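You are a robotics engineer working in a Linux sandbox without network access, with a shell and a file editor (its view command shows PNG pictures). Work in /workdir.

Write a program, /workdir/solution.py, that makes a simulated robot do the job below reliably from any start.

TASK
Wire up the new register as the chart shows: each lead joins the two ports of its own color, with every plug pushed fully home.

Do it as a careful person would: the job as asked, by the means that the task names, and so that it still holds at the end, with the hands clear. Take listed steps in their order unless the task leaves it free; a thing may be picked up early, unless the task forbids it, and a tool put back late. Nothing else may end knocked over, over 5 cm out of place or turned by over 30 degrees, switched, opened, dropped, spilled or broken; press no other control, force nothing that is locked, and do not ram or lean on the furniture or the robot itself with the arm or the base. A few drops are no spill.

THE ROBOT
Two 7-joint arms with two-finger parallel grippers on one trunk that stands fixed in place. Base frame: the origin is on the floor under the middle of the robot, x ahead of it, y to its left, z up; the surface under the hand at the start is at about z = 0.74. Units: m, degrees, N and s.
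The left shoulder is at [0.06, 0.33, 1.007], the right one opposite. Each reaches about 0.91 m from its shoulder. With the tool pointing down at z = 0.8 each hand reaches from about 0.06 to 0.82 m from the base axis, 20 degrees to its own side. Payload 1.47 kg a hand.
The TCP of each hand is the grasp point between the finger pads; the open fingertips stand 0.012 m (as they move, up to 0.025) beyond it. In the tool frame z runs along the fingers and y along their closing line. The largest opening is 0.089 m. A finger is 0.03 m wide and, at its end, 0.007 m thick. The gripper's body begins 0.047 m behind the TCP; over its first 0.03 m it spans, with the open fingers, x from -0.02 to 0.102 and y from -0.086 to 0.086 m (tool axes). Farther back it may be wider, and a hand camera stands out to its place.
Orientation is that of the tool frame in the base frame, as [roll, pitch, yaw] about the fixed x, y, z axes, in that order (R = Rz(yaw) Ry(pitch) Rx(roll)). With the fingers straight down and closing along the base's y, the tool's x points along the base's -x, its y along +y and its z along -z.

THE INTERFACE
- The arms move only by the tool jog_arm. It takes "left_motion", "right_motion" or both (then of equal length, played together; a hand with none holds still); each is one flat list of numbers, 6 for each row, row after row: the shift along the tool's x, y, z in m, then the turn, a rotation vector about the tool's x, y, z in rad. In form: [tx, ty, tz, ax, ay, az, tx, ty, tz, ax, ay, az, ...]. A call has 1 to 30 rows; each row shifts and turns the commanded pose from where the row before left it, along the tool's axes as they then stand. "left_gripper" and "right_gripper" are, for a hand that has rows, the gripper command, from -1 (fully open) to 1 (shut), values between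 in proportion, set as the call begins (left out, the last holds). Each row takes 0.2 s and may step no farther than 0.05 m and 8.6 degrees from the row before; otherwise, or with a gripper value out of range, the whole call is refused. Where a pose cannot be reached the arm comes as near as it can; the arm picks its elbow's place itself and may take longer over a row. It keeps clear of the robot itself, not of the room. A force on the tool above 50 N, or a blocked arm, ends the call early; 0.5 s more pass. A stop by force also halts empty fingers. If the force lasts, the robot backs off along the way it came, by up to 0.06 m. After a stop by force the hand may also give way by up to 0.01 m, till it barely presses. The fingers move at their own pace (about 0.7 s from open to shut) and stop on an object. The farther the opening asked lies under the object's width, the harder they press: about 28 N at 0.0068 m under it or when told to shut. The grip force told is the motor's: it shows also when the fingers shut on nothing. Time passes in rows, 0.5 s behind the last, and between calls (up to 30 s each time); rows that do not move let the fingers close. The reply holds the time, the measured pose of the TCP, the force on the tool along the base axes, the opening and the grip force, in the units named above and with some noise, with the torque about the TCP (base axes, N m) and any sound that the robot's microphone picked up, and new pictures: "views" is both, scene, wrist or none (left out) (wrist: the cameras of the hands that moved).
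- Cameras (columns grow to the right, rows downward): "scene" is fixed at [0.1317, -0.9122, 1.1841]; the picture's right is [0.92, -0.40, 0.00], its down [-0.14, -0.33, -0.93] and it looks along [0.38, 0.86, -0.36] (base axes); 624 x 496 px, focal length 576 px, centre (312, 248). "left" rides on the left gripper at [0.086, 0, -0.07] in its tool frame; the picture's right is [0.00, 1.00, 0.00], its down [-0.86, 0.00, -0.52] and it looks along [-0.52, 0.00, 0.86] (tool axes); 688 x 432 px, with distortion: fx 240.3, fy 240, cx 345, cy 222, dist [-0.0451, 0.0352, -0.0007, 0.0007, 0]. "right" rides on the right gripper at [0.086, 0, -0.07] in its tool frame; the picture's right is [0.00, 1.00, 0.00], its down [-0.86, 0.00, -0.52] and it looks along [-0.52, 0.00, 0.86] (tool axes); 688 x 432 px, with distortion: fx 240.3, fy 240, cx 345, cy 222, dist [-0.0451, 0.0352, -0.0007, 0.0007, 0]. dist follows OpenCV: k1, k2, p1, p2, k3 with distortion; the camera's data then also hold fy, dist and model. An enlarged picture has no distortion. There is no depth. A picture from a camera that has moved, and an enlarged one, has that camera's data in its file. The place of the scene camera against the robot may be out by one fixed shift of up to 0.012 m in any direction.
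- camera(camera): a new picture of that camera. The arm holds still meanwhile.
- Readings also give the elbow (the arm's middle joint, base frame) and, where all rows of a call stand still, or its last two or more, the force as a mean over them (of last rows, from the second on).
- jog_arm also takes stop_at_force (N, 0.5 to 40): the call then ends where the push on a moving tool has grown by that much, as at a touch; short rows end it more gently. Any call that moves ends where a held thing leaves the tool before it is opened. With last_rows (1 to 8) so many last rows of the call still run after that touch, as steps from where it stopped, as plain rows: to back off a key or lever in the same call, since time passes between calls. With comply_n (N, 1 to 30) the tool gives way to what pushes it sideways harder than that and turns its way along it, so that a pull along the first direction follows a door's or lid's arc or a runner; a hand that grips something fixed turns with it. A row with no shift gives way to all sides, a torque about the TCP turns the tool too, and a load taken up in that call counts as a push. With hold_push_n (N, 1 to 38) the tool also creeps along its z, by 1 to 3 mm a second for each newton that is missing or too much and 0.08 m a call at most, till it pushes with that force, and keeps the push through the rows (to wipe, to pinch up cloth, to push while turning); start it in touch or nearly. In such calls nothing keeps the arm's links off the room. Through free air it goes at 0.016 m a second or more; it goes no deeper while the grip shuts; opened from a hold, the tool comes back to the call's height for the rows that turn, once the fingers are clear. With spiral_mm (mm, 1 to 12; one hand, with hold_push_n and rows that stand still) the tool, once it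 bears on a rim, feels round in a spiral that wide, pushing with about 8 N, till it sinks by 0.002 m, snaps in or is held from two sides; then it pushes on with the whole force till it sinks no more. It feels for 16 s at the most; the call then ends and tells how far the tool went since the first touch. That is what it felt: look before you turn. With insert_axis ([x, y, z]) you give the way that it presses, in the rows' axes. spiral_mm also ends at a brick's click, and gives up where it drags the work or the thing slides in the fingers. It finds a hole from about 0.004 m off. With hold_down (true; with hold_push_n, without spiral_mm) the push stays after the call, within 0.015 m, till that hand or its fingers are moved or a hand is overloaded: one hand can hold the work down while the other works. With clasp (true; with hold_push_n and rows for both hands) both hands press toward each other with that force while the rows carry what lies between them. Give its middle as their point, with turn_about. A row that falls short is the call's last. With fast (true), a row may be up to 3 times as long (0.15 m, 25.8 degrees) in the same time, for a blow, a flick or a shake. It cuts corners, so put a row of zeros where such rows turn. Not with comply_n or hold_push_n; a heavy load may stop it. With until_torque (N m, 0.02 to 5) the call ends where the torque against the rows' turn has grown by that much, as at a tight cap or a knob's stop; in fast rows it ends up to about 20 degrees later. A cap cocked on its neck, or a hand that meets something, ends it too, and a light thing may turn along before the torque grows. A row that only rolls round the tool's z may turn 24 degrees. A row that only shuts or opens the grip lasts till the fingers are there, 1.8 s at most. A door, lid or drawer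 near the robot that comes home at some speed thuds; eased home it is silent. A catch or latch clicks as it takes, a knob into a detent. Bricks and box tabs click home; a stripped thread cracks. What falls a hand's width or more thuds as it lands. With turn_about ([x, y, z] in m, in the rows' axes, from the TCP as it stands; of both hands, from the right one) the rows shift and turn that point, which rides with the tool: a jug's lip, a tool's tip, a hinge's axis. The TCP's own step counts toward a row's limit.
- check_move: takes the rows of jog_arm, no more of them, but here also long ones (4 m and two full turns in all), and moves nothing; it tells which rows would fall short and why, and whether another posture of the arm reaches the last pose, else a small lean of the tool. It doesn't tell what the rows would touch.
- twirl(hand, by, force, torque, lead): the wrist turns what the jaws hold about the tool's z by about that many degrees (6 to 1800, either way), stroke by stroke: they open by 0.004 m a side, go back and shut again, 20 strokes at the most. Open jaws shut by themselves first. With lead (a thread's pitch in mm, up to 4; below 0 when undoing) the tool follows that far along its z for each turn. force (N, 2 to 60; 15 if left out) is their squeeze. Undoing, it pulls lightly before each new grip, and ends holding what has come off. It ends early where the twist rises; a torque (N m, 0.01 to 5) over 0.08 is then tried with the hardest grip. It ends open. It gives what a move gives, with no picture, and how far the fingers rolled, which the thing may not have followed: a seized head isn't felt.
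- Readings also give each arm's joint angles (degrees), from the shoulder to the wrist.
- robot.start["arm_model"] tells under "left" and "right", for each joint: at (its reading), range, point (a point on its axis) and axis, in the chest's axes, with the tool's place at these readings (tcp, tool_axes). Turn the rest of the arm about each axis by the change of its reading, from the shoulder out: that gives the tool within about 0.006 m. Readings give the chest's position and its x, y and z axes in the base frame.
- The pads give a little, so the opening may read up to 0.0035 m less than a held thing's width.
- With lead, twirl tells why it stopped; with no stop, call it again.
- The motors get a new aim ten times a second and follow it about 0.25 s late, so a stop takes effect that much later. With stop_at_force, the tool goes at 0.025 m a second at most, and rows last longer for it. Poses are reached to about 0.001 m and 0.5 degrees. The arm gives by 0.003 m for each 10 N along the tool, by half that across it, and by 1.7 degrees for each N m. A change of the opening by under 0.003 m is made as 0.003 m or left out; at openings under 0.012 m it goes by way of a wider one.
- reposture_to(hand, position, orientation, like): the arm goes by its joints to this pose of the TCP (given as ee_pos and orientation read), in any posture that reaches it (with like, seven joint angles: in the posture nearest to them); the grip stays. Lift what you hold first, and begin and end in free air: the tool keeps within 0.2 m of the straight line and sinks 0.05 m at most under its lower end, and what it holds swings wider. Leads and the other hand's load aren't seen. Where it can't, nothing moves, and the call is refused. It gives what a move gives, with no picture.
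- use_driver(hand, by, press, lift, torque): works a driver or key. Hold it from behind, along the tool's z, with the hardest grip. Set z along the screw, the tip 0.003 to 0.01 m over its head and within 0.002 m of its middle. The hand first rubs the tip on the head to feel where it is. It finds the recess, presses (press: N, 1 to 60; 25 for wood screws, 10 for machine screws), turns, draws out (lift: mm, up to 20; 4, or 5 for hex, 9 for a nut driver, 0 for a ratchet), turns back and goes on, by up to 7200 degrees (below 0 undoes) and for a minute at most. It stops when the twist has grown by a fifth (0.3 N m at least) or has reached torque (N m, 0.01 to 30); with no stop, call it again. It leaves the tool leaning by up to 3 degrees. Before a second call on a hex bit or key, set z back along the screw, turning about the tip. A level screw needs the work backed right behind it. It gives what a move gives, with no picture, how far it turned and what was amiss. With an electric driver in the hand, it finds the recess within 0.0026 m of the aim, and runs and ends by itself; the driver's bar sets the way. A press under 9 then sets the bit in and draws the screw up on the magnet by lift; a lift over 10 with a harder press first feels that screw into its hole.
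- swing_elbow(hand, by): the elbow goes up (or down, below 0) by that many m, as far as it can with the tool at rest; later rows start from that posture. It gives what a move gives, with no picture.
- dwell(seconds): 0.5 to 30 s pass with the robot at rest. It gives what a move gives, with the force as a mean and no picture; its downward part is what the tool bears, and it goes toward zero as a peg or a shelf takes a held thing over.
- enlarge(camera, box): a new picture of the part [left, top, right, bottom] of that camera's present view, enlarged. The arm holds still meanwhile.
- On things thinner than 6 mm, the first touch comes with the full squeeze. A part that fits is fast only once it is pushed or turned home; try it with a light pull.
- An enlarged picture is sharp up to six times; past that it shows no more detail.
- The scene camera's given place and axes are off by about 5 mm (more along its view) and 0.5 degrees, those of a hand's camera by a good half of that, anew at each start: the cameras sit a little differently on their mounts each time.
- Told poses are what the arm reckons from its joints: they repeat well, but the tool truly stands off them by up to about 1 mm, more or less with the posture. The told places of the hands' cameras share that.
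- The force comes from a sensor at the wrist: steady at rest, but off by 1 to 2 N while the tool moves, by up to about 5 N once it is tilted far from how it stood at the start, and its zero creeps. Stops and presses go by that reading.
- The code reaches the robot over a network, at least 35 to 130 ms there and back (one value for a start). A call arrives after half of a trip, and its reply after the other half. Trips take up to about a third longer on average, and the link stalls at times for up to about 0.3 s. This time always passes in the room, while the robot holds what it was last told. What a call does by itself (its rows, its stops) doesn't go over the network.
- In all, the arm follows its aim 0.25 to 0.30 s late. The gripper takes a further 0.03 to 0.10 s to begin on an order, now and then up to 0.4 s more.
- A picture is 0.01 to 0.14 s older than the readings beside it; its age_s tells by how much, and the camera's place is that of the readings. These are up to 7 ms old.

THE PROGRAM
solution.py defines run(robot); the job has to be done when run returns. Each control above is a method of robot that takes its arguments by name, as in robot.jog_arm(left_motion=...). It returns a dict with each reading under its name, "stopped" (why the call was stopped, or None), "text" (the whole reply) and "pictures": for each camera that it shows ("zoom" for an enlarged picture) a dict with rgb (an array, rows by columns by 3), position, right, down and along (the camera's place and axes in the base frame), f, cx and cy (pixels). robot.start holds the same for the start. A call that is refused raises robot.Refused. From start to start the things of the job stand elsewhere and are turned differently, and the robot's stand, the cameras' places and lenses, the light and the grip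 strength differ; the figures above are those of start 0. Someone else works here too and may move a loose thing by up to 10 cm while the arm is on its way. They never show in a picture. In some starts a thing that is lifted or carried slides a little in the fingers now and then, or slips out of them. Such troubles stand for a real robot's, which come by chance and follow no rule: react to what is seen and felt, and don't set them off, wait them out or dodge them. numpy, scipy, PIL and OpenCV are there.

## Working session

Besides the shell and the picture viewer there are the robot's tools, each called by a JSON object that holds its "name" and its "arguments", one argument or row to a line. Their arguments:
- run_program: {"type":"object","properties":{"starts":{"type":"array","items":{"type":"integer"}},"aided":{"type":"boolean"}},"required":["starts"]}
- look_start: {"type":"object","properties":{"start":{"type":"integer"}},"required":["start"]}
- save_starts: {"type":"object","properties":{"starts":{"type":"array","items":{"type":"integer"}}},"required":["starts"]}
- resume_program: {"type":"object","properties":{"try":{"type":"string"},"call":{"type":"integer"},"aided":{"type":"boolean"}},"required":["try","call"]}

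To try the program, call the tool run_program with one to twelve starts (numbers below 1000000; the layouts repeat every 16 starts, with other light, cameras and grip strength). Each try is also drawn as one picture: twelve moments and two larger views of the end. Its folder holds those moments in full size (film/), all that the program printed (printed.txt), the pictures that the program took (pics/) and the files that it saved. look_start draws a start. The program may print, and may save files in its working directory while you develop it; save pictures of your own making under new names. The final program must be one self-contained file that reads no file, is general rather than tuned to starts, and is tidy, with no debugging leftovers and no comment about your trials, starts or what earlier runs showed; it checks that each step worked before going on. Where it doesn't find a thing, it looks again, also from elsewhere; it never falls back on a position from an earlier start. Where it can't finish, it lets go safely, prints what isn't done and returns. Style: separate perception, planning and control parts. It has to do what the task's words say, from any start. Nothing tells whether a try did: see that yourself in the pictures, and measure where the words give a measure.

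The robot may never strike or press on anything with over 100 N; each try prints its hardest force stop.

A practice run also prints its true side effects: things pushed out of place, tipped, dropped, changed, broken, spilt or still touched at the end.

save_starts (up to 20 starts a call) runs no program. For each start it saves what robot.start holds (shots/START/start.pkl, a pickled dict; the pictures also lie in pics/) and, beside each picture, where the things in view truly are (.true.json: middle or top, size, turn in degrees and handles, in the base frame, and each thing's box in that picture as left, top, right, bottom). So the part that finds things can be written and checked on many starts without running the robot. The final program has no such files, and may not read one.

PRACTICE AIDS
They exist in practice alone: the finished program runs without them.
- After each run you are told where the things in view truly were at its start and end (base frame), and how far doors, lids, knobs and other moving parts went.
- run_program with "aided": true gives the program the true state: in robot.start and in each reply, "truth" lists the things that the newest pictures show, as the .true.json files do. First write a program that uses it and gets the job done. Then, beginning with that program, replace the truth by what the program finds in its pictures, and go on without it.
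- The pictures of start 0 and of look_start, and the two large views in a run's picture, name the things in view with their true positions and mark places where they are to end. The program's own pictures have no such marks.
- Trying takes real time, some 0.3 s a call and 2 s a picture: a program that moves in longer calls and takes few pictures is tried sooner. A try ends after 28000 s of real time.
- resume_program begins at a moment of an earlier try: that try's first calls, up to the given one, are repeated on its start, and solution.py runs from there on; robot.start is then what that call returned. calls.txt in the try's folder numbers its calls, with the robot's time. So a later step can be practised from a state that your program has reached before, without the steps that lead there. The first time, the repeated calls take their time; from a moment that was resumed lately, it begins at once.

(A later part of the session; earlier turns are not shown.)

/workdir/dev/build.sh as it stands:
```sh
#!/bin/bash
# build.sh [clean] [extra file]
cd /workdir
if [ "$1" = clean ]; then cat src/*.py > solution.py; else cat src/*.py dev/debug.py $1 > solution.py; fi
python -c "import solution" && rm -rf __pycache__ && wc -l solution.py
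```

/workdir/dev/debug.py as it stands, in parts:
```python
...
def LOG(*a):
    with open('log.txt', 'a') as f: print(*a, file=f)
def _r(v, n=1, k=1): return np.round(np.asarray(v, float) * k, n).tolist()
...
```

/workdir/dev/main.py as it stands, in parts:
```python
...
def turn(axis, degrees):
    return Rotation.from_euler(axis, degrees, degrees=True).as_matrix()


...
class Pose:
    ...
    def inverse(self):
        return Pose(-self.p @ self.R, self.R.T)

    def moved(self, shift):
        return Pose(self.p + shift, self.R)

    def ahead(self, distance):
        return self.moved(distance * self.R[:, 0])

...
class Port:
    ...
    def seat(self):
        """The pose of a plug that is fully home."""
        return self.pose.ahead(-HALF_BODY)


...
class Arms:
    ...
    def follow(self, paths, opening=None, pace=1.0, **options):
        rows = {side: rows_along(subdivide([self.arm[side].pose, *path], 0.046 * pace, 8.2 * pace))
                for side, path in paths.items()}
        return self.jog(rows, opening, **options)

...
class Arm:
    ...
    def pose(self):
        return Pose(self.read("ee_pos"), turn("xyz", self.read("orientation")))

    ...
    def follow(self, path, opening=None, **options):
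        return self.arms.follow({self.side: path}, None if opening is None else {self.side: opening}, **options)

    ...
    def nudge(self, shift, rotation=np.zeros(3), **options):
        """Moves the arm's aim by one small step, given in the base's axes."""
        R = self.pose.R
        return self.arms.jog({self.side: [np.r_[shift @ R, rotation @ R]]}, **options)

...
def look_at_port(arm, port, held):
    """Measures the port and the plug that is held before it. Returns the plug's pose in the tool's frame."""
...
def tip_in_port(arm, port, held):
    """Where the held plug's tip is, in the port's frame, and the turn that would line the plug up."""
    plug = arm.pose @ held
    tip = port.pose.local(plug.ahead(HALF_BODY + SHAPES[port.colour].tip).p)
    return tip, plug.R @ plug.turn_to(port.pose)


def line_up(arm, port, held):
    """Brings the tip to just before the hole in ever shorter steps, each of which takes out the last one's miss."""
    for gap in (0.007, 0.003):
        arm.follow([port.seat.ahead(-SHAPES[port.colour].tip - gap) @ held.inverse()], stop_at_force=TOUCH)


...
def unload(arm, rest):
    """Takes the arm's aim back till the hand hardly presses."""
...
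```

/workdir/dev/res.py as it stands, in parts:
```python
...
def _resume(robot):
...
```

View /tmp/a1.png

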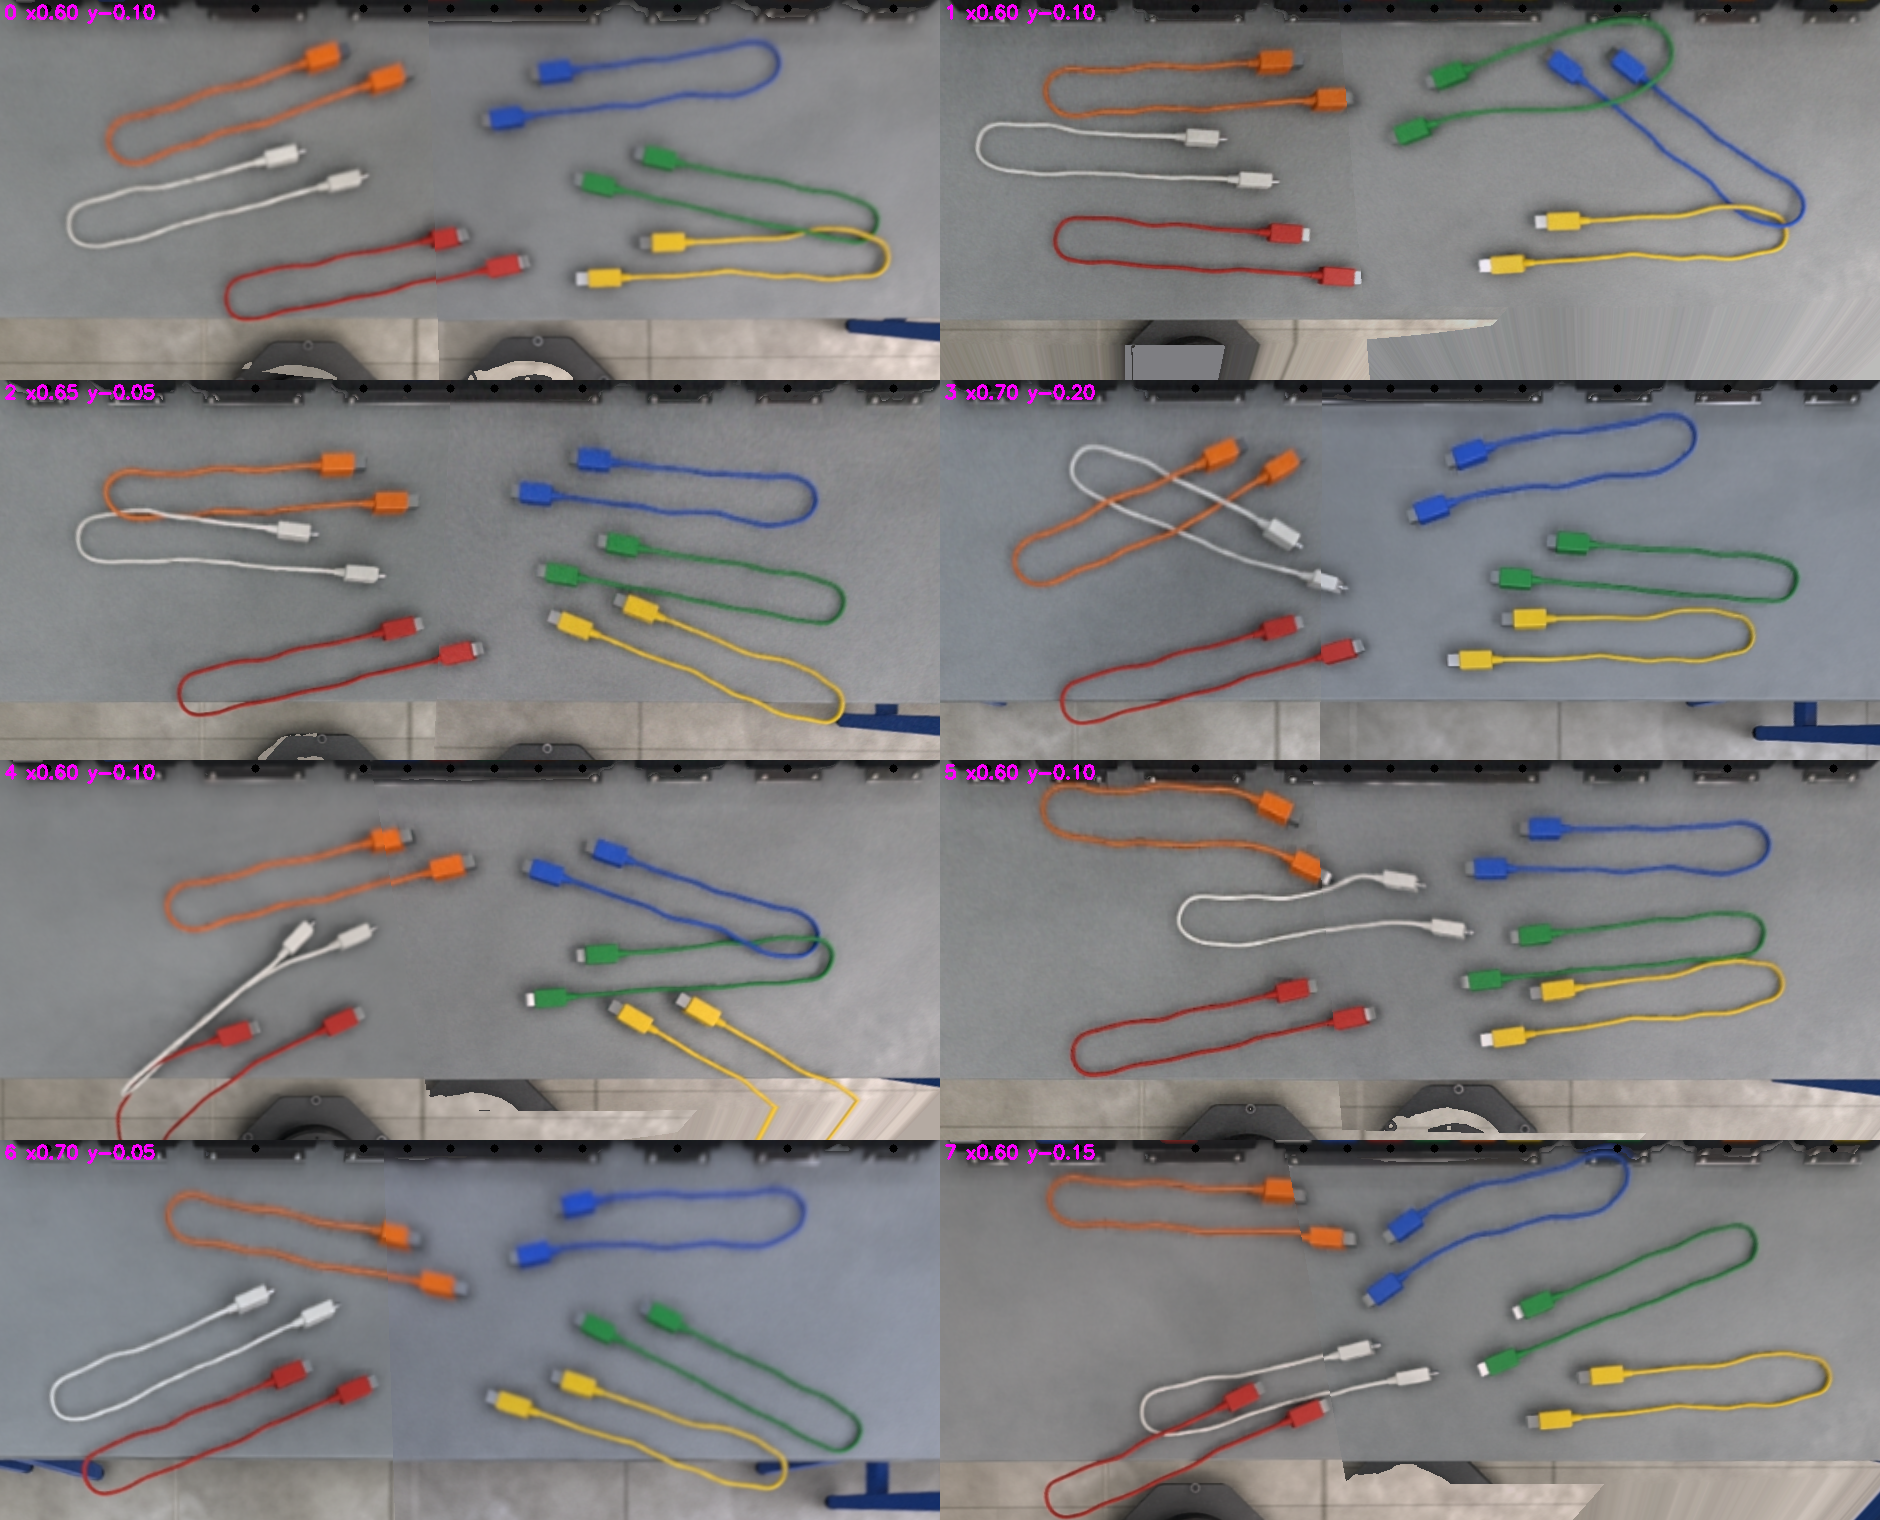

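View /tmp/a.png

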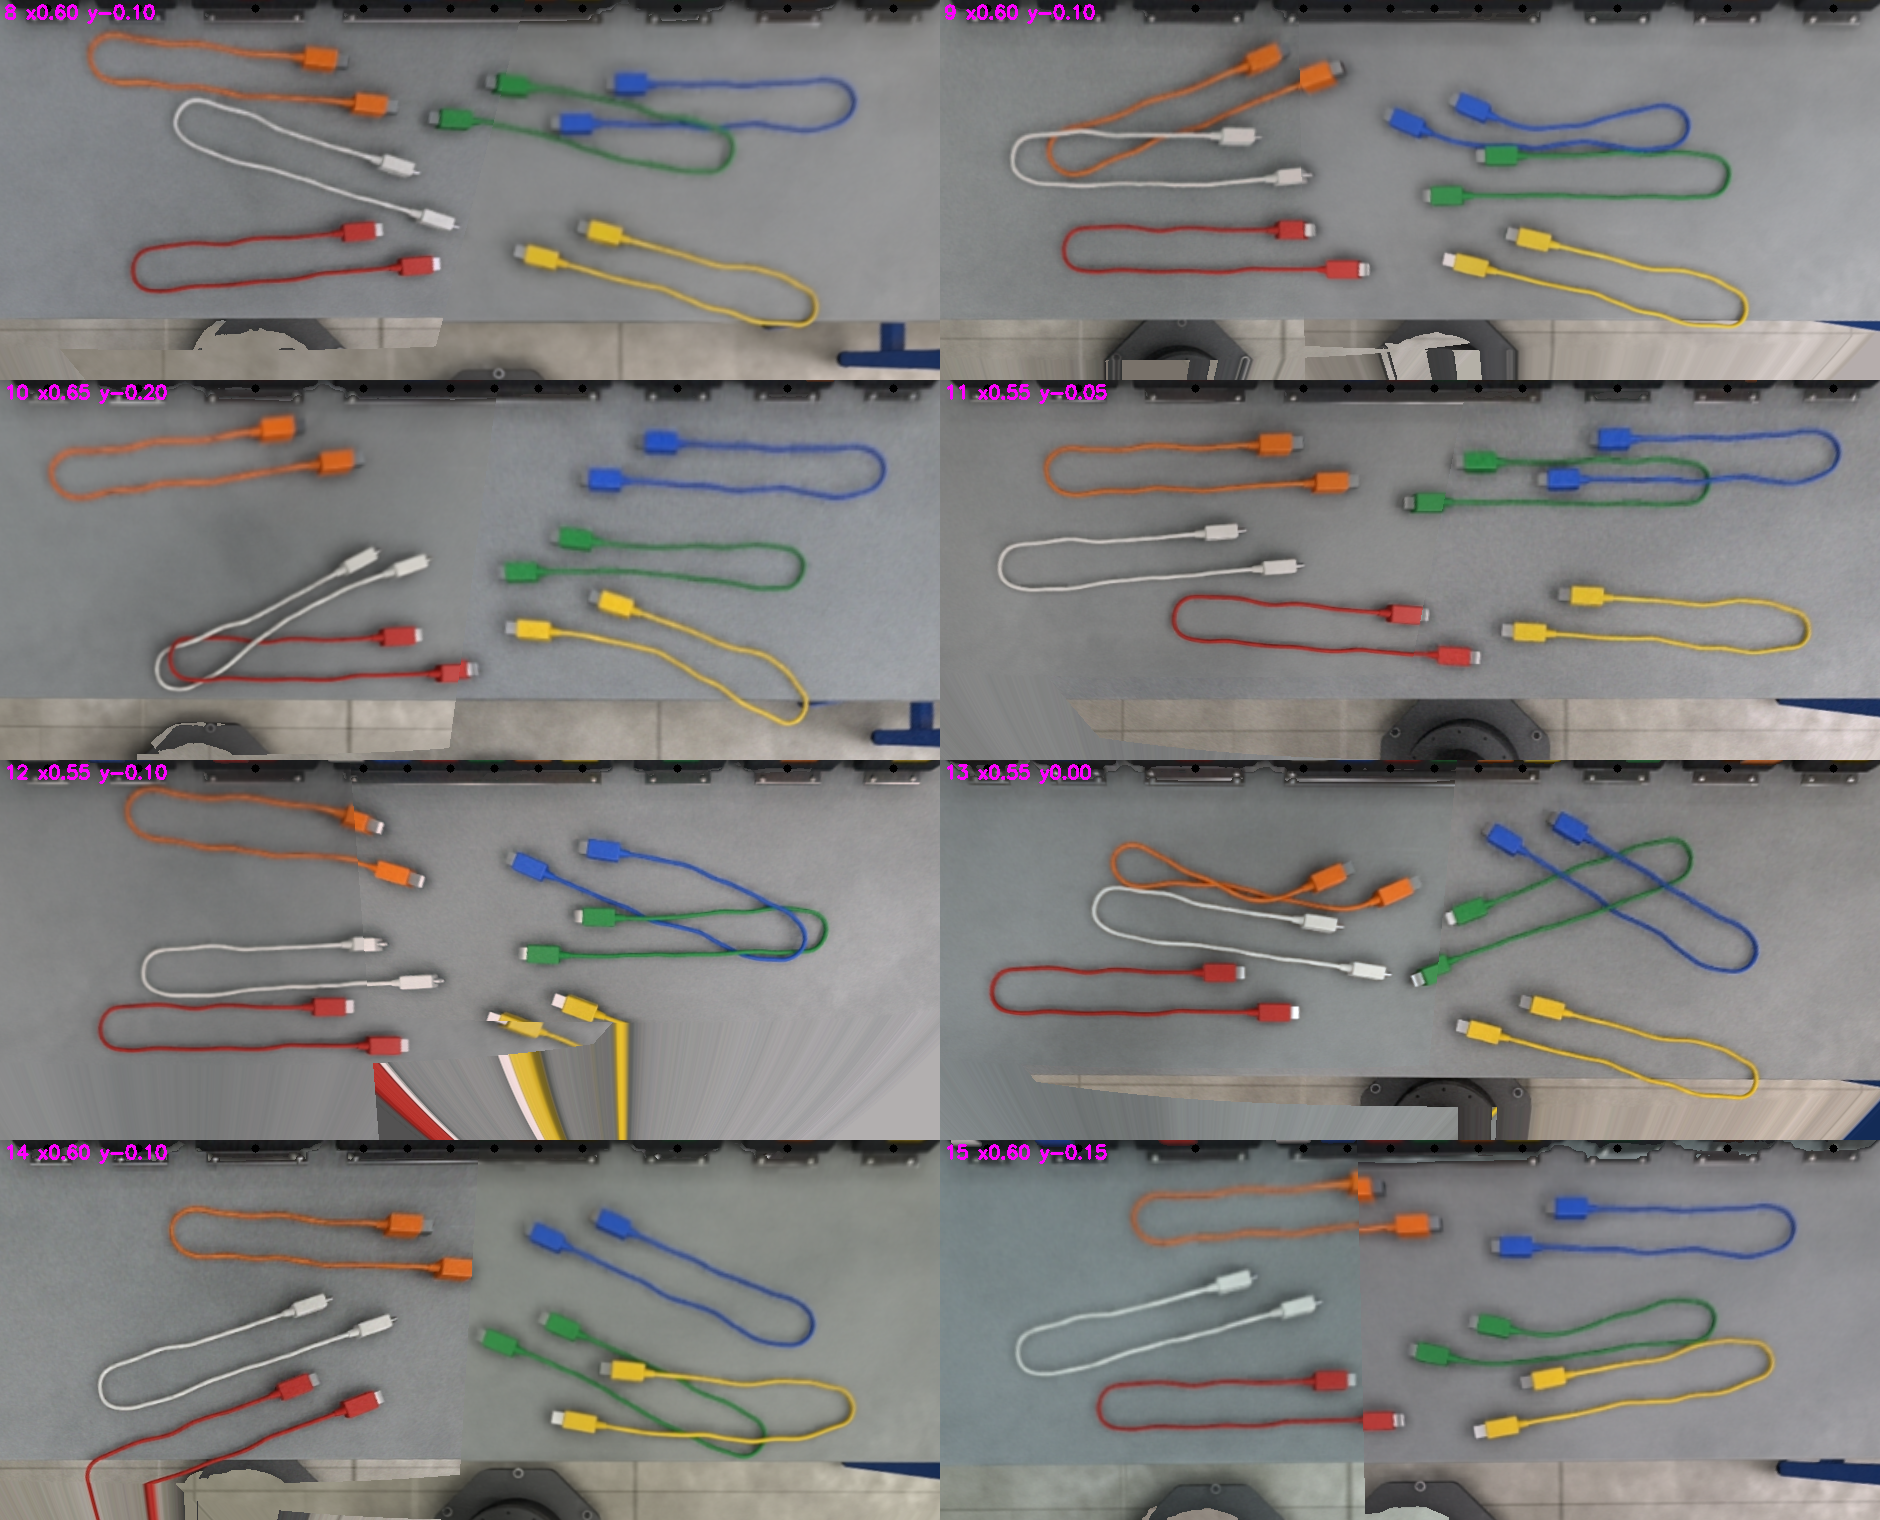

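```bash
cd /workdir; grep -nE "stopped" runs/023_start{3,4}/log.txt | grep -v stop_at_force | sed -E 's/q\[[^]]*\]//g' | cut -c1-330; echo; awk '/#508 camera/,/#527 camera/' runs/023_start4/log.txt | grep -v check | sed -E 's/q\[[^]]*\]//g; s/ t[0-9.]+ / /' | cut -c1-170
```

```text
runs/023_start3/log.txt:162:   #122 t216.7 jog10 L [676.7, 225.1, 800.0] [179.7, -0.8, -179.8] F[-0.7, -0.3, -0.7] w12.9  {'hold_push_n': 25, 'spiral_mm': 4, 'insert_axis': [-0.9963450178632233, 0.00044929530044052283, 0.08541898801125042]}  stopped in row 10 (left hand): it sank and bears again, or is held from two sides; the c
runs/023_start3/log.txt:170:   #127 t227.2 jog10 L [676.8, 225.3, 800.0] [179.6, -0.5, -180.0] F[-1.8, 0.1, 0.1] w12.9  {'hold_push_n': 25, 'spiral_mm': 4, 'insert_axis': [-0.9955616864942198, 0.00025470264144172953, 0.0941109106923835]}  stopped in row 10 (left hand): it sank and bears again, or is held from two sides; the comm
runs/023_start3/log.txt:217:   #162 t298.2 jog10 L [680.1, 224.4, 799.3] [178.2, -2.2, -179.9] F[-2.6, -0.3, 0.4] w12.9  {'hold_push_n': 25, 'spiral_mm': 4, 'insert_axis': [-0.9961944198061319, 0.0005953439885459239, 0.08715689021907382]}  stopped in row 10 (left hand): it sank and bears again, or is held from two sides; the com
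runs/023_start3/log.txt:225:   #167 t309.8 jog10 L [681.0, 225.6, 800.4] [-179.8, -4.3, 179.7] F[-2.0, 0.1, 0.2] w12.9  {'hold_push_n': 25, 'spiral_mm': 4, 'insert_axis': [-0.9963422005471924, 0.0024927872144647092, 0.08541665774708339]}  stopped in row 10 (left hand): it sank and bears again, or is held from two sides; the comm
runs/023_start3/log.txt:272:   #202 t378.4 jog10 L [680.7, 225.5, 799.6] [179.8, -2.3, 179.7] F[-0.2, -0.4, -0.4] w12.9  {'hold_push_n': 25, 'spiral_mm': 4, 'insert_axis': [-0.996194419806132, 0.0008995746836963249, 0.08715428109113652]}  stopped in row 10 (left hand): it sank and bears again, or is held from two sides; the comm
runs/023_start3/log.txt:280:   #207 t393.1 jog10 L [680.4, 224.8, 798.4] [178.7, -0.1, 179.9] F[-1.3, -0.3, 0.1] w12.9  {'hold_push_n': 25, 'spiral_mm': 4, 'insert_axis': [-0.9964828211570578, -0.005072573679136397, 0.08364362578906574]}  stopped in row 10 (left hand): it sank and bears again, or is held from two sides; the comm
runs/023_start3/log.txt:327:   #242 t460.4 jog10 L [680.6, 225.9, 801.2] [-180.0, -4.3, 179.0] F[-0.4, -0.1, -0.1] w12.9  {'hold_push_n': 25, 'spiral_mm': 4, 'insert_axis': [-0.9961857514533601, 0.0040859858819465265, 0.08716222416091066]}  stopped in row 10 (left hand): it sank and bears again, or is held from two sides; the co
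runs/023_start3/log.txt:335:   #247 t475.8 jog10 L [680.1, 225.3, 800.0] [178.7, -1.5, 179.1] F[-1.2, -0.2, 0.2] w12.9  {'hold_push_n': 25, 'spiral_mm': 4, 'insert_axis': [-0.9958813044042646, 0.0029673004813952435, 0.09061800409363671]}  stopped in row 10 (left hand): it sank and bears again, or is held from two sides; the comm
runs/023_start3/log.txt:582:   #437 t819.2 jog10 R [684.1, -516.2, 806.6] [179.2, -0.3, 180.0] F[-5.6, 1.7, 2.7] w17.1  {'hold_push_n': 25, 'spiral_mm': 4, 'insert_axis': [-0.996190949844278, -0.0028953051589330997, 0.0871504942980347]}  stopped in row 10 (right hand): it sank and bears again, or is held from two sides; the comm
runs/023_start3/log.txt:590:   #442 t826.2 jog10 R [683.8, -516.7, 807.6] [179.5, 0.5, 180.0] F[-4.3, 0.0, 1.8] w17.1  {'hold_push_n': 25, 'spiral_mm': 4, 'insert_axis': [-0.9963363482000277, 0.004387179145909654, 0.08540862904048438]}  stopped in row 10 (right hand): it sank and bears again, or is held from two sides; the comma
runs/023_start3/log.txt:648:   #488 t901.4 jog10 R [671.3, -515.3, 800.3] [-180.0, 0.0, -179.9] F[-2.4, 1.1, 0.8] w16.7  {'hold_push_n': 25, 'spiral_mm': 4, 'insert_axis': [-0.9958841204170384, 0.0007474604745682301, 0.09063255487969399]}  stopped in row 10 (right hand): it sank and bears again, or is held from two sides; the co
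runs/023_start3/log.txt:656:   #493 t915.6 jog10 R [672.0, -514.7, 800.0] [-179.8, -0.7, 179.4] F[-2.0, 0.9, 0.2] w16.7  {'hold_push_n': 25, 'spiral_mm': 4, 'insert_axis': [-0.995880651536025, -0.0025850073232909095, 0.09063688892123975]}  stopped in row 10 (right hand): it sank and bears again, or is held from two sides; the co
runs/023_start3/log.txt:856:   #639 t1206.0 jog10 R [671.8, -515.9, 804.5] [179.5, -0.7, -179.6] F[-3.1, 0.8, 0.6] w17.1  {'hold_push_n': 25, 'spiral_mm': 4, 'insert_axis': [-0.9967783821890118, -0.0007179161135346428, 0.08020187901233579]}  stopped in row 10 (right hand): it sank and bears again, or is held from two sides; the 
runs/023_start4/log.txt:692:   #523 t862.9 jog13 L [371.8, 294.9, 1007.7] [-179.6, -15.7, 0.1] F[0.0, -0.5, 0.1] w88.9  R [407.1, -272.8, 918.5] [-177.7, -16.7, 30.0] F[4.3, 10.7, -5.1] w79.2  {'left_gripper': -1.0, 'right_gripper': -1.0}  stopped in row 9 (right hand): the force on the tool passed its limit at 67 N (the reading

   #508 camera {'camera': 'right'} [(432, 688, 3)]
look_over_table:  (0.6s)
loose_plugs: blue[534.0, -65.0]h82 filled y11 y11 o11 o11 w11 w11 g11 g11 r11 b11 r11 (0.4s)
choose_job: right blue[534.0, -65.0]h82 CABLE[479.0, -210.0] rev c1.15 -> PlugMove [459.0, -95.0]h82 turns 47 -0 cost 0.01 (0.1s)
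   #513 jog12 L [321.0, 500.4, 1006.9] [-179.8, 0.0, -0.1] F[0.1, -0.3, 0.1] w88.9  R [479.7, -211.2, 829.0] [179.8, 0.1, 47.2] F[0.2, 0.3, 0.1] w16.7  {'right_gripper': 
   #514 enlarge {'camera': 'right', 'box': [263, 133, 422, 267]} [(433, 688, 3)]
look_at_grip: blue[534.0, -65.0]h82 obs 0.00 moved [-1.4, 0.1, 0.0] [0.0, 0.0, 0.0] (0.3s)
   #515 jog1 R [477.2, -211.6, 797.3] [179.8, 0.2, 47.2] F[-0.4, 0.5, 0.2] w16.7   
   #516 jog1 R [479.3, -210.8, 765.4] [-179.9, -0.2, 47.2] F[-0.6, 0.5, -0.1] w16.7 {'stop_at_force': 4.0}  stopped in row 1 (right hand): the force on the tool changed b
   #517 jog1 R [478.8, -210.9, 765.4] [180.0, -0.4, 46.7] F[1.0, 1.0, 3.1] w16.7 {'stop_at_force': 4.0}  
   #518 jog2 R [477.9, -211.3, 764.5] [180.0, 0.1, 46.5] F[-1.7, 0.4, 4.1] w2.9  {'right_gripper': 1.0}  
take_hold: w 0.0029 z 0.7645 [143.7, -58.9, 18.0] [180.0, 0.0, -35.0] (0.0s)
   #519 jog4 R [443.2, -247.9, 793.3] [180.0, 0.1, 46.5] F[0.4, 1.1, 0.4] w2.9  {'stop_at_force': 6.0}  
   #520 jog9 R [405.1, -240.9, 768.2] [-180.0, 0.1, 47.0] F[0.1, -0.2, 4.2] w2.9  {'stop_at_force': 6.0}  
   #521 jog2 R [405.2, -240.9, 768.7] [-180.0, 0.1, 47.0] F[-0.8, 1.0, 1.5] w27.9  {'right_gripper': 0.371}  
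   #522 jog1 R [404.8, -240.6, 802.2] [-180.0, 0.1, 47.0] F[0.2, 0.7, -0.1] w27.9 {'stop_at_force': 12.0}  
do_job: OK (0.3s)
   #523 jog13 L [371.8, 294.9, 1007.7] [-179.6, -15.7, 0.1] F[0.0, -0.5, 0.1] w88.9  R [407.1, -272.8, 918.5] [-177.7, -16.7, 30.0] F[4.3, 10.7, -5.1] w79.2  {'left_gripp
   #524 rep0 L [401.9, 172.1, 1008.9] [180.0, -15.9, -0.1] F[-0.2, 0.0, 0.2] w88.9  {'hand': 'left', 'position': [0.40162557505439506, 0.1724451577308079, 1.0090068686840
   #525 rep0 R [400.1, -367.2, 1008.6] [179.9, -16.1, -0.1] F[-0.3, 0.6, -0.1] w80.3  {'hand': 'right', 'position': [0.4004765488889531, -0.3675536198038002, 1.0090068686
   #526 camera {'camera': 'left'} [(432, 688, 3)]
   #527 camera {'camera': 'right'} [(432, 688, 3)]
```

```bash
cd /workdir; cat > /tmp/e.py <<'E'
def _run(robot):
    arms, row, ports = _resume(robot)
    arm = arms.arm['left']; port = max(ports, key=lambda p: p.pose.p[1])
    held = Pose(np.array([-0.0047, 0, 0.0213]), turn('xyz', [180, -5, 180]))
    held = look_at_port(arm, port, held)
    for dy, dz in ((0, 0), (0, -1), (0, -2), (0,-3), (0, 1), (0, 2), (0,3), (1, 0), (-1, 0), (1,-1.5), (-1,-1.5)):
        p = Port(port.colour, port.pose.moved(np.array([0, dy, dz]) / 1000))
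        arm.follow([p.seat.ahead(-0.016) @ held.inverse()])
        line_up(arm, p, held)
        rest = arm.force; out = []
        for k in range(10):
            arm.nudge(0.002 * p.pose.R[:, 0])
            out.append(f'{_r(tip_in_port(arm, port, held)[0], 1, 1000)}{-(arm.force-rest)[0]:.0f}N')
            if arm.heard_snap or np.linalg.norm(arm.force - rest) > 9: break
        LOG('TRY', dy, dz, *out[1:])
        if arm.heard_snap: break
        unload(arm, rest)
    robot.camera(camera='left'); robot.camera(camera='scene')
E
python dev/res.py 023_start3 107 /tmp/e.py; grep -B19 "push_home: True blue" runs/023_start15/log.txt | tail -20 | sed -E 's/ t[0-9.]+ jog[0-9]+//; s/\{.*\}//' | cut -c1-100
```

```text
1774 solution.py
   #356 L [576.6, 184.3, 801.3] [-180.0, 4.9, 179.3] F[-7.3, -0.3, 2.2] w18.0   
   #357 L [576.7, 184.2, 801.4] [-180.0, 4.7, 179.4] F[-10.9, 0.4, 4.3] w18.0   
   #358 L [576.8, 184.1, 801.5] [179.9, 4.4, 179.5] F[-14.1, 1.4, 4.8] w18.0   
   #359 L [577.8, 184.3, 801.1] [-179.6, 4.8, 179.5] F[-16.1, 1.4, 4.6] w18.0   
   #360 L [577.9, 184.2, 801.1] [-179.9, 4.7, 179.4] F[-18.3, 0.8, 4.8] w18.0   
   #361 L [578.1, 184.2, 801.2] [-180.0, 4.3, 179.4] F[-21.6, 1.9, 5.4] w18.0   
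   #362 L [578.7, 184.2, 801.3] [180.0, 4.4, 179.3] F[-25.1, 2.1, 5.3] w18.0   
   #363 L [580.8, 184.1, 801.1] [-180.0, 4.6, 179.6] F[-22.9, 0.8, 2.6] w18.0   
   #364 L [580.8, 184.0, 801.0] [179.7, 4.8, 179.5] F[-27.9, 1.0, 5.0] w18.0   
   #365 L [581.0, 184.0, 801.1] [179.7, 4.7, 179.5] F[-31.1, 2.5, 5.1] w18.0   
   #366 L [581.3, 184.0, 801.0] [179.6, 4.4, 179.5] F[-34.1, 2.3, 4.8] w18.0   
   #367 L [582.5, 184.2, 800.5] [-179.7, 4.6, 179.3] F[-33.1, 1.8, 3.7] w18.0   
   #368 L [582.8, 184.0, 800.4] [179.8, 4.3, 179.5] F[-36.6, 2.1, 3.5] w18.0   
   #369 L [583.5, 184.1, 800.4] [179.9, 4.6, 179.7] F[-37.5, 1.0, 4.0] w18.0  snap 
   #370 L [583.6, 184.1, 800.4] [179.9, 4.5, 179.7] F[-39.8, 2.2, 6.1] w18.0   
   #371 L [582.9, 184.3, 799.7] [-179.9, 6.1, 179.6] F[-8.2, -4.0, -11.3] w18.0   
   #372 L [582.7, 184.3, 799.6] [-179.7, 6.5, 179.6] F[-5.2, -2.5, -9.7] w18.0   
   #373 L [582.6, 184.3, 799.5] [-179.7, 6.8, 179.7] F[-4.5, -0.8, -7.0] w18.0   
   #374 L [582.4, 184.3, 799.3] [-179.6, 7.2, 179.7] F[-3.2, 0.0, -7.6] w18.0   
push_home: True blue tip [6.3, -0.2, 0.0] (0.0s)
```

{"name": "resume_program", "arguments": {
  "try": "023_start3",
  "call": 107,
  "aided": true
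}}

```text
start 3: the program ran to its end; ended at 281 s after 104 calls; force stops 0; side effects: white till lead b is still touched; picture: runs/025_start3/film.png
truly, at the start (base frame, m): white lead middle [0.584, 0.041, 0.743]; white plug middle [0.507, -0.111, 0.746], turned 164.0 degrees; white plug middle [0.553, -0.065, 0.747], turned 150.0 degrees; blue lead middle [0.634, -0.375, 0.743]; blue plug middle [0.579, -0.218, 0.745], turned 20.0 degrees; blue plug middle [0.634, -0.256, 0.745], turned 20.0 degrees; red lead middle [0.41, 0.041, 0.742]; red plug middle [0.437, -0.125, 0.745], turned -165.0 degrees; red plug middle [0.461, -0.063, 0.745], turned -165.0 degrees; green lead middle [0.515, -0.47, 0.743]; green plug middle [0.51, -0.302, 0.745], turned -4.0 degrees; green plug middle [0.545, -0.358, 0.745], turned -4.0 degrees; orange lead middle [0.562, 0.092, 0.745]; orange plug middle [0.62, -0.065, 0.747], turned -150.0 degrees; orange plug middle [0.632, -0.006, 0.747], turned -157.0 degrees; yellow lead middle [0.451, -0.43, 0.743]
truly, at the end (base frame, m): white lead middle [0.57, 0.098, 0.749]; white plug middle [0.507, -0.111, 0.746], turned 164.0 degrees; white plug middle [0.676, 0.225, 0.774], turned -90.0 degrees; blue lead middle [0.634, -0.375, 0.743]; blue plug middle [0.579, -0.218, 0.745], turned 20.0 degrees; blue plug middle [0.634, -0.256, 0.745], turned 20.0 degrees; red lead middle [0.536, 0.056, 0.751]; red plug middle [0.446, -0.112, 0.745], turned 162.0 degrees; red plug middle [0.683, 0.018, 0.776], turned -90.0 degrees; green lead middle [0.542, -0.46, 0.748]; green plug middle [0.511, -0.299, 0.745], turned -12.0 degrees; green plug middle [0.683, -0.405, 0.775], turned -90.0 degrees; orange lead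 middle [0.553, 0.096, 0.745]; orange plug middle [0.616, -0.062, 0.747], turned -147.0 degrees; orange plug middle [0.628, 0.004, 0.747], turned -155.0 degrees; yellow lead middle [0.504, -0.495, 0.749]
clock 280.4 calls 104
```

```bash
cd /workdir; grep -E "^TRY|^measure" runs/025_start3/log.txt
```

```text
measure_held_plug: [0.3, -0.3, 0.0] [0.0, 0.0, 0.0] (0.1s)
measure_port: [0.5, 0.6, 0.0] [0.0, 0.0, 0.0] at [700.7, 225.1, 775.7] [0.0, 0.0, -0.2] (0.1s)
TRY 0 0 [0.6, -0.5, -0.3]1N [1.6, -0.3, -0.9]3N [2.4, -0.2, -0.9]6N [2.6, -0.1, -0.9]12N
TRY 0 -1 [0.8, -0.5, -0.8]1N [1.8, -0.3, -1.3]4N [1.6, -0.2, -1.3]9N
TRY 0 -2 [0.4, -0.2, -2.0]1N [0.8, -0.2, -2.2]5N [0.8, -0.3, -2.2]9N
TRY 0 -3 [0.2, -0.5, -3.1]2N [0.2, -0.5, -3.1]7N [0.1, -0.5, -3.1]12N
TRY 0 1 [0.6, -0.1, 0.4]2N [2.0, -0.5, 0.1]4N [2.3, -0.4, -0.0]6N [3.7, -0.2, -0.5]8N [4.2, -0.1, -0.4]12N
TRY 0 2 [0.3, 0.2, 1.5]1N [1.5, -0.4, 1.0]3N [2.2, -0.4, 0.1]6N [3.3, -0.0, -0.4]7N [4.0, -0.2, -0.6]10N
TRY 0 3 [0.1, -0.0, 2.7]2N [1.0, -0.2, 1.5]4N [1.5, -0.5, 0.9]7N [3.2, -0.1, -0.5]7N [4.0, -0.1, -0.5]10N
TRY 1 0 [0.4, 1.2, -0.5]1N [1.5, 0.8, -0.8]2N [2.7, 0.5, -0.5]7N [3.0, 0.4, -0.5]11N
TRY -1 0 [0.7, -1.6, 0.0]1N [1.7, -1.4, -0.6]5N [2.1, -1.1, -0.8]9N
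TRY 1 -1.5 [0.6, 1.0, -1.2]1N [1.3, 0.9, -1.5]5N [1.5, 0.6, -1.4]9N
TRY -1 -1.5 [0.7, -0.8, -1.4]1N [1.5, -0.7, -1.6]5N [1.6, -0.5, -1.5]9N
```

```bash
cd /workdir; g() { grep -B$3 "SETBACK it was held back" runs/023_start$1/log.txt | grep -E "jog|take_hold|SETB" | sed -E 's/q\[[^]]*\]//g; s/ t[0-9.]+ / /; s/\{.stop_at_force.: ([0-9.]+)\}/s\1/; s/stopped in row ([0-9]+).*by ([0-9.]+) N.*/STOP\1 \2N/' | cut -c1-110; }; g 15 x 14
```

```text
   #296 jog28 L [321.5, 500.6, 1006.0] [179.9, -0.1, -0.3] F[-0.6, 0.3, -0.1] w88.4  R [503.0, -240.4, 830.8] 
   #298 jog1 R [503.5, -241.2, 801.8] [179.9, 5.3, -171.6] F[0.9, 0.2, -0.1] w28.4   
   #299 jog1 R [502.6, -241.6, 766.6] [179.9, 5.2, -171.6] F[0.7, 0.0, 0.5] w28.4 s4.0  
   #300 jog2 R [502.7, -241.7, 766.7] [179.9, 5.2, -171.6] F[0.9, 0.1, 0.2] w18.0  {'right_gripper': 1.0}  
take_hold: w 0.018 z 0.7667 [-5.2, 0.0, 21.8] [180.0, -5.0, 180.0] (0.0s)
   #301 jog2 R [502.4, -241.4, 832.0] [179.9, 5.2, -171.6] F[0.9, 0.3, -0.6] w18.0  s6.0  
   #302 jog15 R [505.8, 101.7, 830.8] [-179.7, 5.0, -178.9] F[0.8, 0.1, -0.6] w18.0  s6.0  
   #303 jog1 R [494.3, 102.2, 830.8] [-179.8, 5.1, -178.9] F[0.8, 0.1, -0.2] w18.0 s6.0  
   #304 jog2 R [494.3, 101.9, 771.5] [-179.8, 5.0, -178.9] F[0.7, 0.3, -0.2] w18.0  s4.0  
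   #305 jog2 R [494.6, 101.6, 771.4] [-179.8, 5.0, -178.9] F[1.0, 0.3, 0.0] w28.1  {'right_gripper': 0.371}  
   #306 jog1 R [491.7, 101.4, 806.2] [-179.8, 5.0, -178.9] F[0.6, 0.2, -0.8] w28.1 s12.0  
   #307 jog6 R [493.5, 101.0, 913.5] [-179.8, 5.0, -179.4] F[0.8, 0.5, -0.6] w28.1  s4.0  
do_job: SETBACK it was held back on the way
take_hold: w 0.0036 z 0.7656 [-156.8, 13.1, 16.5] [180.0, 0.0, 178.3] (0.0s)
   #406 jog4 L [515.7, 61.4, 793.0] [-179.6, 0.2, 89.1] F[-1.0, -0.4, -0.8] w3.6  s6.0  
   #407 jog9 L [435.0, -7.6, 794.9] [179.2, 0.0, 89.7] F[2.3, 0.4, -0.1] w3.2  s6.0  stopped in row 7 (left ha
   #408 jog1 L [435.1, -7.6, 795.0] [179.2, -0.1, 89.7] F[2.2, 0.4, -0.2] w3.2 s6.0  
   #409 jog1 L [436.5, -8.3, 771.8] [179.0, 0.1, 89.8] F[3.7, 0.0, 0.8] w3.2 s4.0  
   #410 jog2 L [438.5, -8.5, 773.0] [178.8, 0.2, 89.9] F[2.2, 0.2, 0.5] w28.7  {'left_gripper': 0.371}  
   #411 jog1 L [435.4, -7.4, 804.0] [179.2, 0.0, 89.7] F[2.6, 0.1, -0.7] w28.7 s12.0  
   #412 jog6 L [438.0, -6.9, 837.6] [179.1, -0.1, 89.7] F[4.7, 0.0, -1.9] w28.7  s4.0  stopped in row 2 (left 
   #413 jog2 L [471.6, -10.4, 767.8] [179.3, 0.0, 89.4] F[-0.8, 0.1, -0.1] w28.4  s12.0  
   #414 jog2 L [471.8, -10.4, 768.0] [179.3, 0.0, 89.4] F[-0.2, 0.3, 0.2] w50.0  {'left_gripper': -0.124}  
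   #415 jog7 L [472.9, -10.0, 864.3] [179.1, 0.0, 89.5] F[1.8, 0.5, -1.8] w50.0  s4.0  stopped in row 4 (left 
   #416 jog3 L [502.0, -6.5, 767.3] [179.7, -0.1, 89.4] F[-1.0, -0.2, 0.8] w50.3  s12.0  
   #417 jog2 L [503.0, -6.6, 769.4] [179.4, 0.0, 89.4] F[0.6, 0.0, 2.8] w15.6  {'left_gripper': 0.663}  
   #418 jog7 L [503.1, -6.7, 1017.8] [179.7, -0.1, 89.3] F[-0.8, 0.1, -0.4] w15.1  s4.0  
do_job: SETBACK it was held back on the way
   #477 jog1 R [392.4, -268.2, 797.9] [179.8, 0.1, 38.4] F[1.6, 1.4, -0.5] w20.4   
   #478 jog1 R [391.5, -267.3, 765.3] [179.8, 0.0, 38.3] F[1.9, 1.0, 1.0] w20.4 s4.0  stopped in row 1 (right 
   #479 jog2 R [391.6, -267.4, 765.3] [179.7, 0.0, 38.3] F[2.2, 0.8, 0.0] w3.6  {'right_gripper': 1.0}  
take_hold: w 0.0036 z 0.7653 [213.3, -4.8, 16.5] [180.0, 0.0, -11.0] (0.0s)
   #480 jog4 R [352.9, -298.8, 795.3] [-179.9, 0.2, 38.5] F[2.9, 0.3, -0.8] w3.6  s6.0  
   #481 jog9 R [350.2, -292.9, 796.3] [179.7, -0.2, 36.6] F[5.3, -1.4, -0.8] w3.6  s6.0  stopped in row 2 (rig
   #482 jog8 R [350.4, -290.5, 797.6] [179.3, -0.7, 36.1] F[6.7, -2.7, -0.2] w3.6  s6.0  stopped in row 1 (rig
   #483 jog1 R [350.4, -290.5, 797.7] [179.3, -0.7, 36.1] F[6.6, -2.7, -0.2] w3.6 s6.0  
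   #484 jog1 R [351.4, -290.9, 770.5] [179.3, -0.8, 36.0] F[7.0, -3.0, 0.4] w3.6 s4.0  
   #485 jog2 R [353.3, -292.0, 771.9] [179.2, -0.8, 36.0] F[1.8, 0.5, -0.5] w27.5  {'right_gripper': 0.371}  
   #486 jog1 R [347.3, -290.1, 804.6] [179.6, -0.5, 36.0] F[1.8, 0.8, -0.2] w27.5 s12.0  
   #487 jog6 R [348.1, -289.3, 1020.0] [179.6, -0.5, 36.0] F[1.5, 0.9, -0.6] w27.5  s4.0  
do_job: SETBACK it was held back on the way
```

```bash
cd /workdir; grep -E "^   #(295|302) " runs/023_start15/log.txt | cut -c1-400; grep -A3 "#294 camera" runs/023_start15/log.txt | cut -c1-250 | tail -2;  grep -B1 "#296 " runs/023_start15/log.txt | head -1 | cut -c1-250; cat /tmp/t5.py; cat dev/ed.py
```

```text
   #295 check every row is in reach 1.7s
   #302 t550.8 jog15 R [505.8, 101.7, 830.8] [-179.7, 5.0, -178.9] F[0.8, 0.1, -0.6] w18.0 q[175.0, -76.0, -93.0, 87.0, -81.0, 87.0, -99.0] {'stop_at_force': 6.0}  
loose_plugs: blue[561.0, -216.0]h51 blue[509.0, -239.0]h8 orange[525.0, -140.0]h-91 orange[563.0, -99.0]h-86 filled y11 y11 w11 g11 g11 w11 r11 r11 (0.6s)
   #295 check every row is in reach 1.7s
choose_job: right blue[509.0, -239.0]h8 body[504.0, -240.0] t5 c0.49 -> Insertion [589.0, 181.0]h-0 turns 189 -9 cost 0.83 (0.1s)
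import sys; sys.path.insert(0,'/workdir/dev')
from lib import *
for a in sys.argv[1:]:
    run,*sl=a.split(':'); R=rounds(run)
    for n in R[int(sl[0]):int(sl[1])] if sl else R:
        row,ports,T=scene(run,n); P=Planner(row,ports,lambda j:True); t=time.time()
        pl_=loose_plugs(T,ports); j=P.choose(pl_,T)
        print(run,n,jb(j),f'{time.time()-t:.1f}s')
        print('   ',' '.join(f"{pl(p)}={P.order_cost(p,port_for(p,pl_,ports),pl_):.1f}" for p in pl_))
class Ed:
    def __init__(s, name): s.path = f'/workdir/src/{name}.py'; s.s = open(s.path).read()
    def cut(s, a, b, new=''):
        assert s.s.count(a) >= 1, a
        i = s.s.index(a); j = s.s.index(b, i) if b else len(s.s)
        s.s = s.s[:i] + new + s.s[j:]; return s
    def rep(s, a, b):
        assert s.s.count(a) == 1, (a, s.s.count(a))
        s.s = s.s.replace(a, b); return s
    def __enter__(s): return s
    def __exit__(s, t, *a):
        if t is None: open(s.path, 'w').write(s.s)
```

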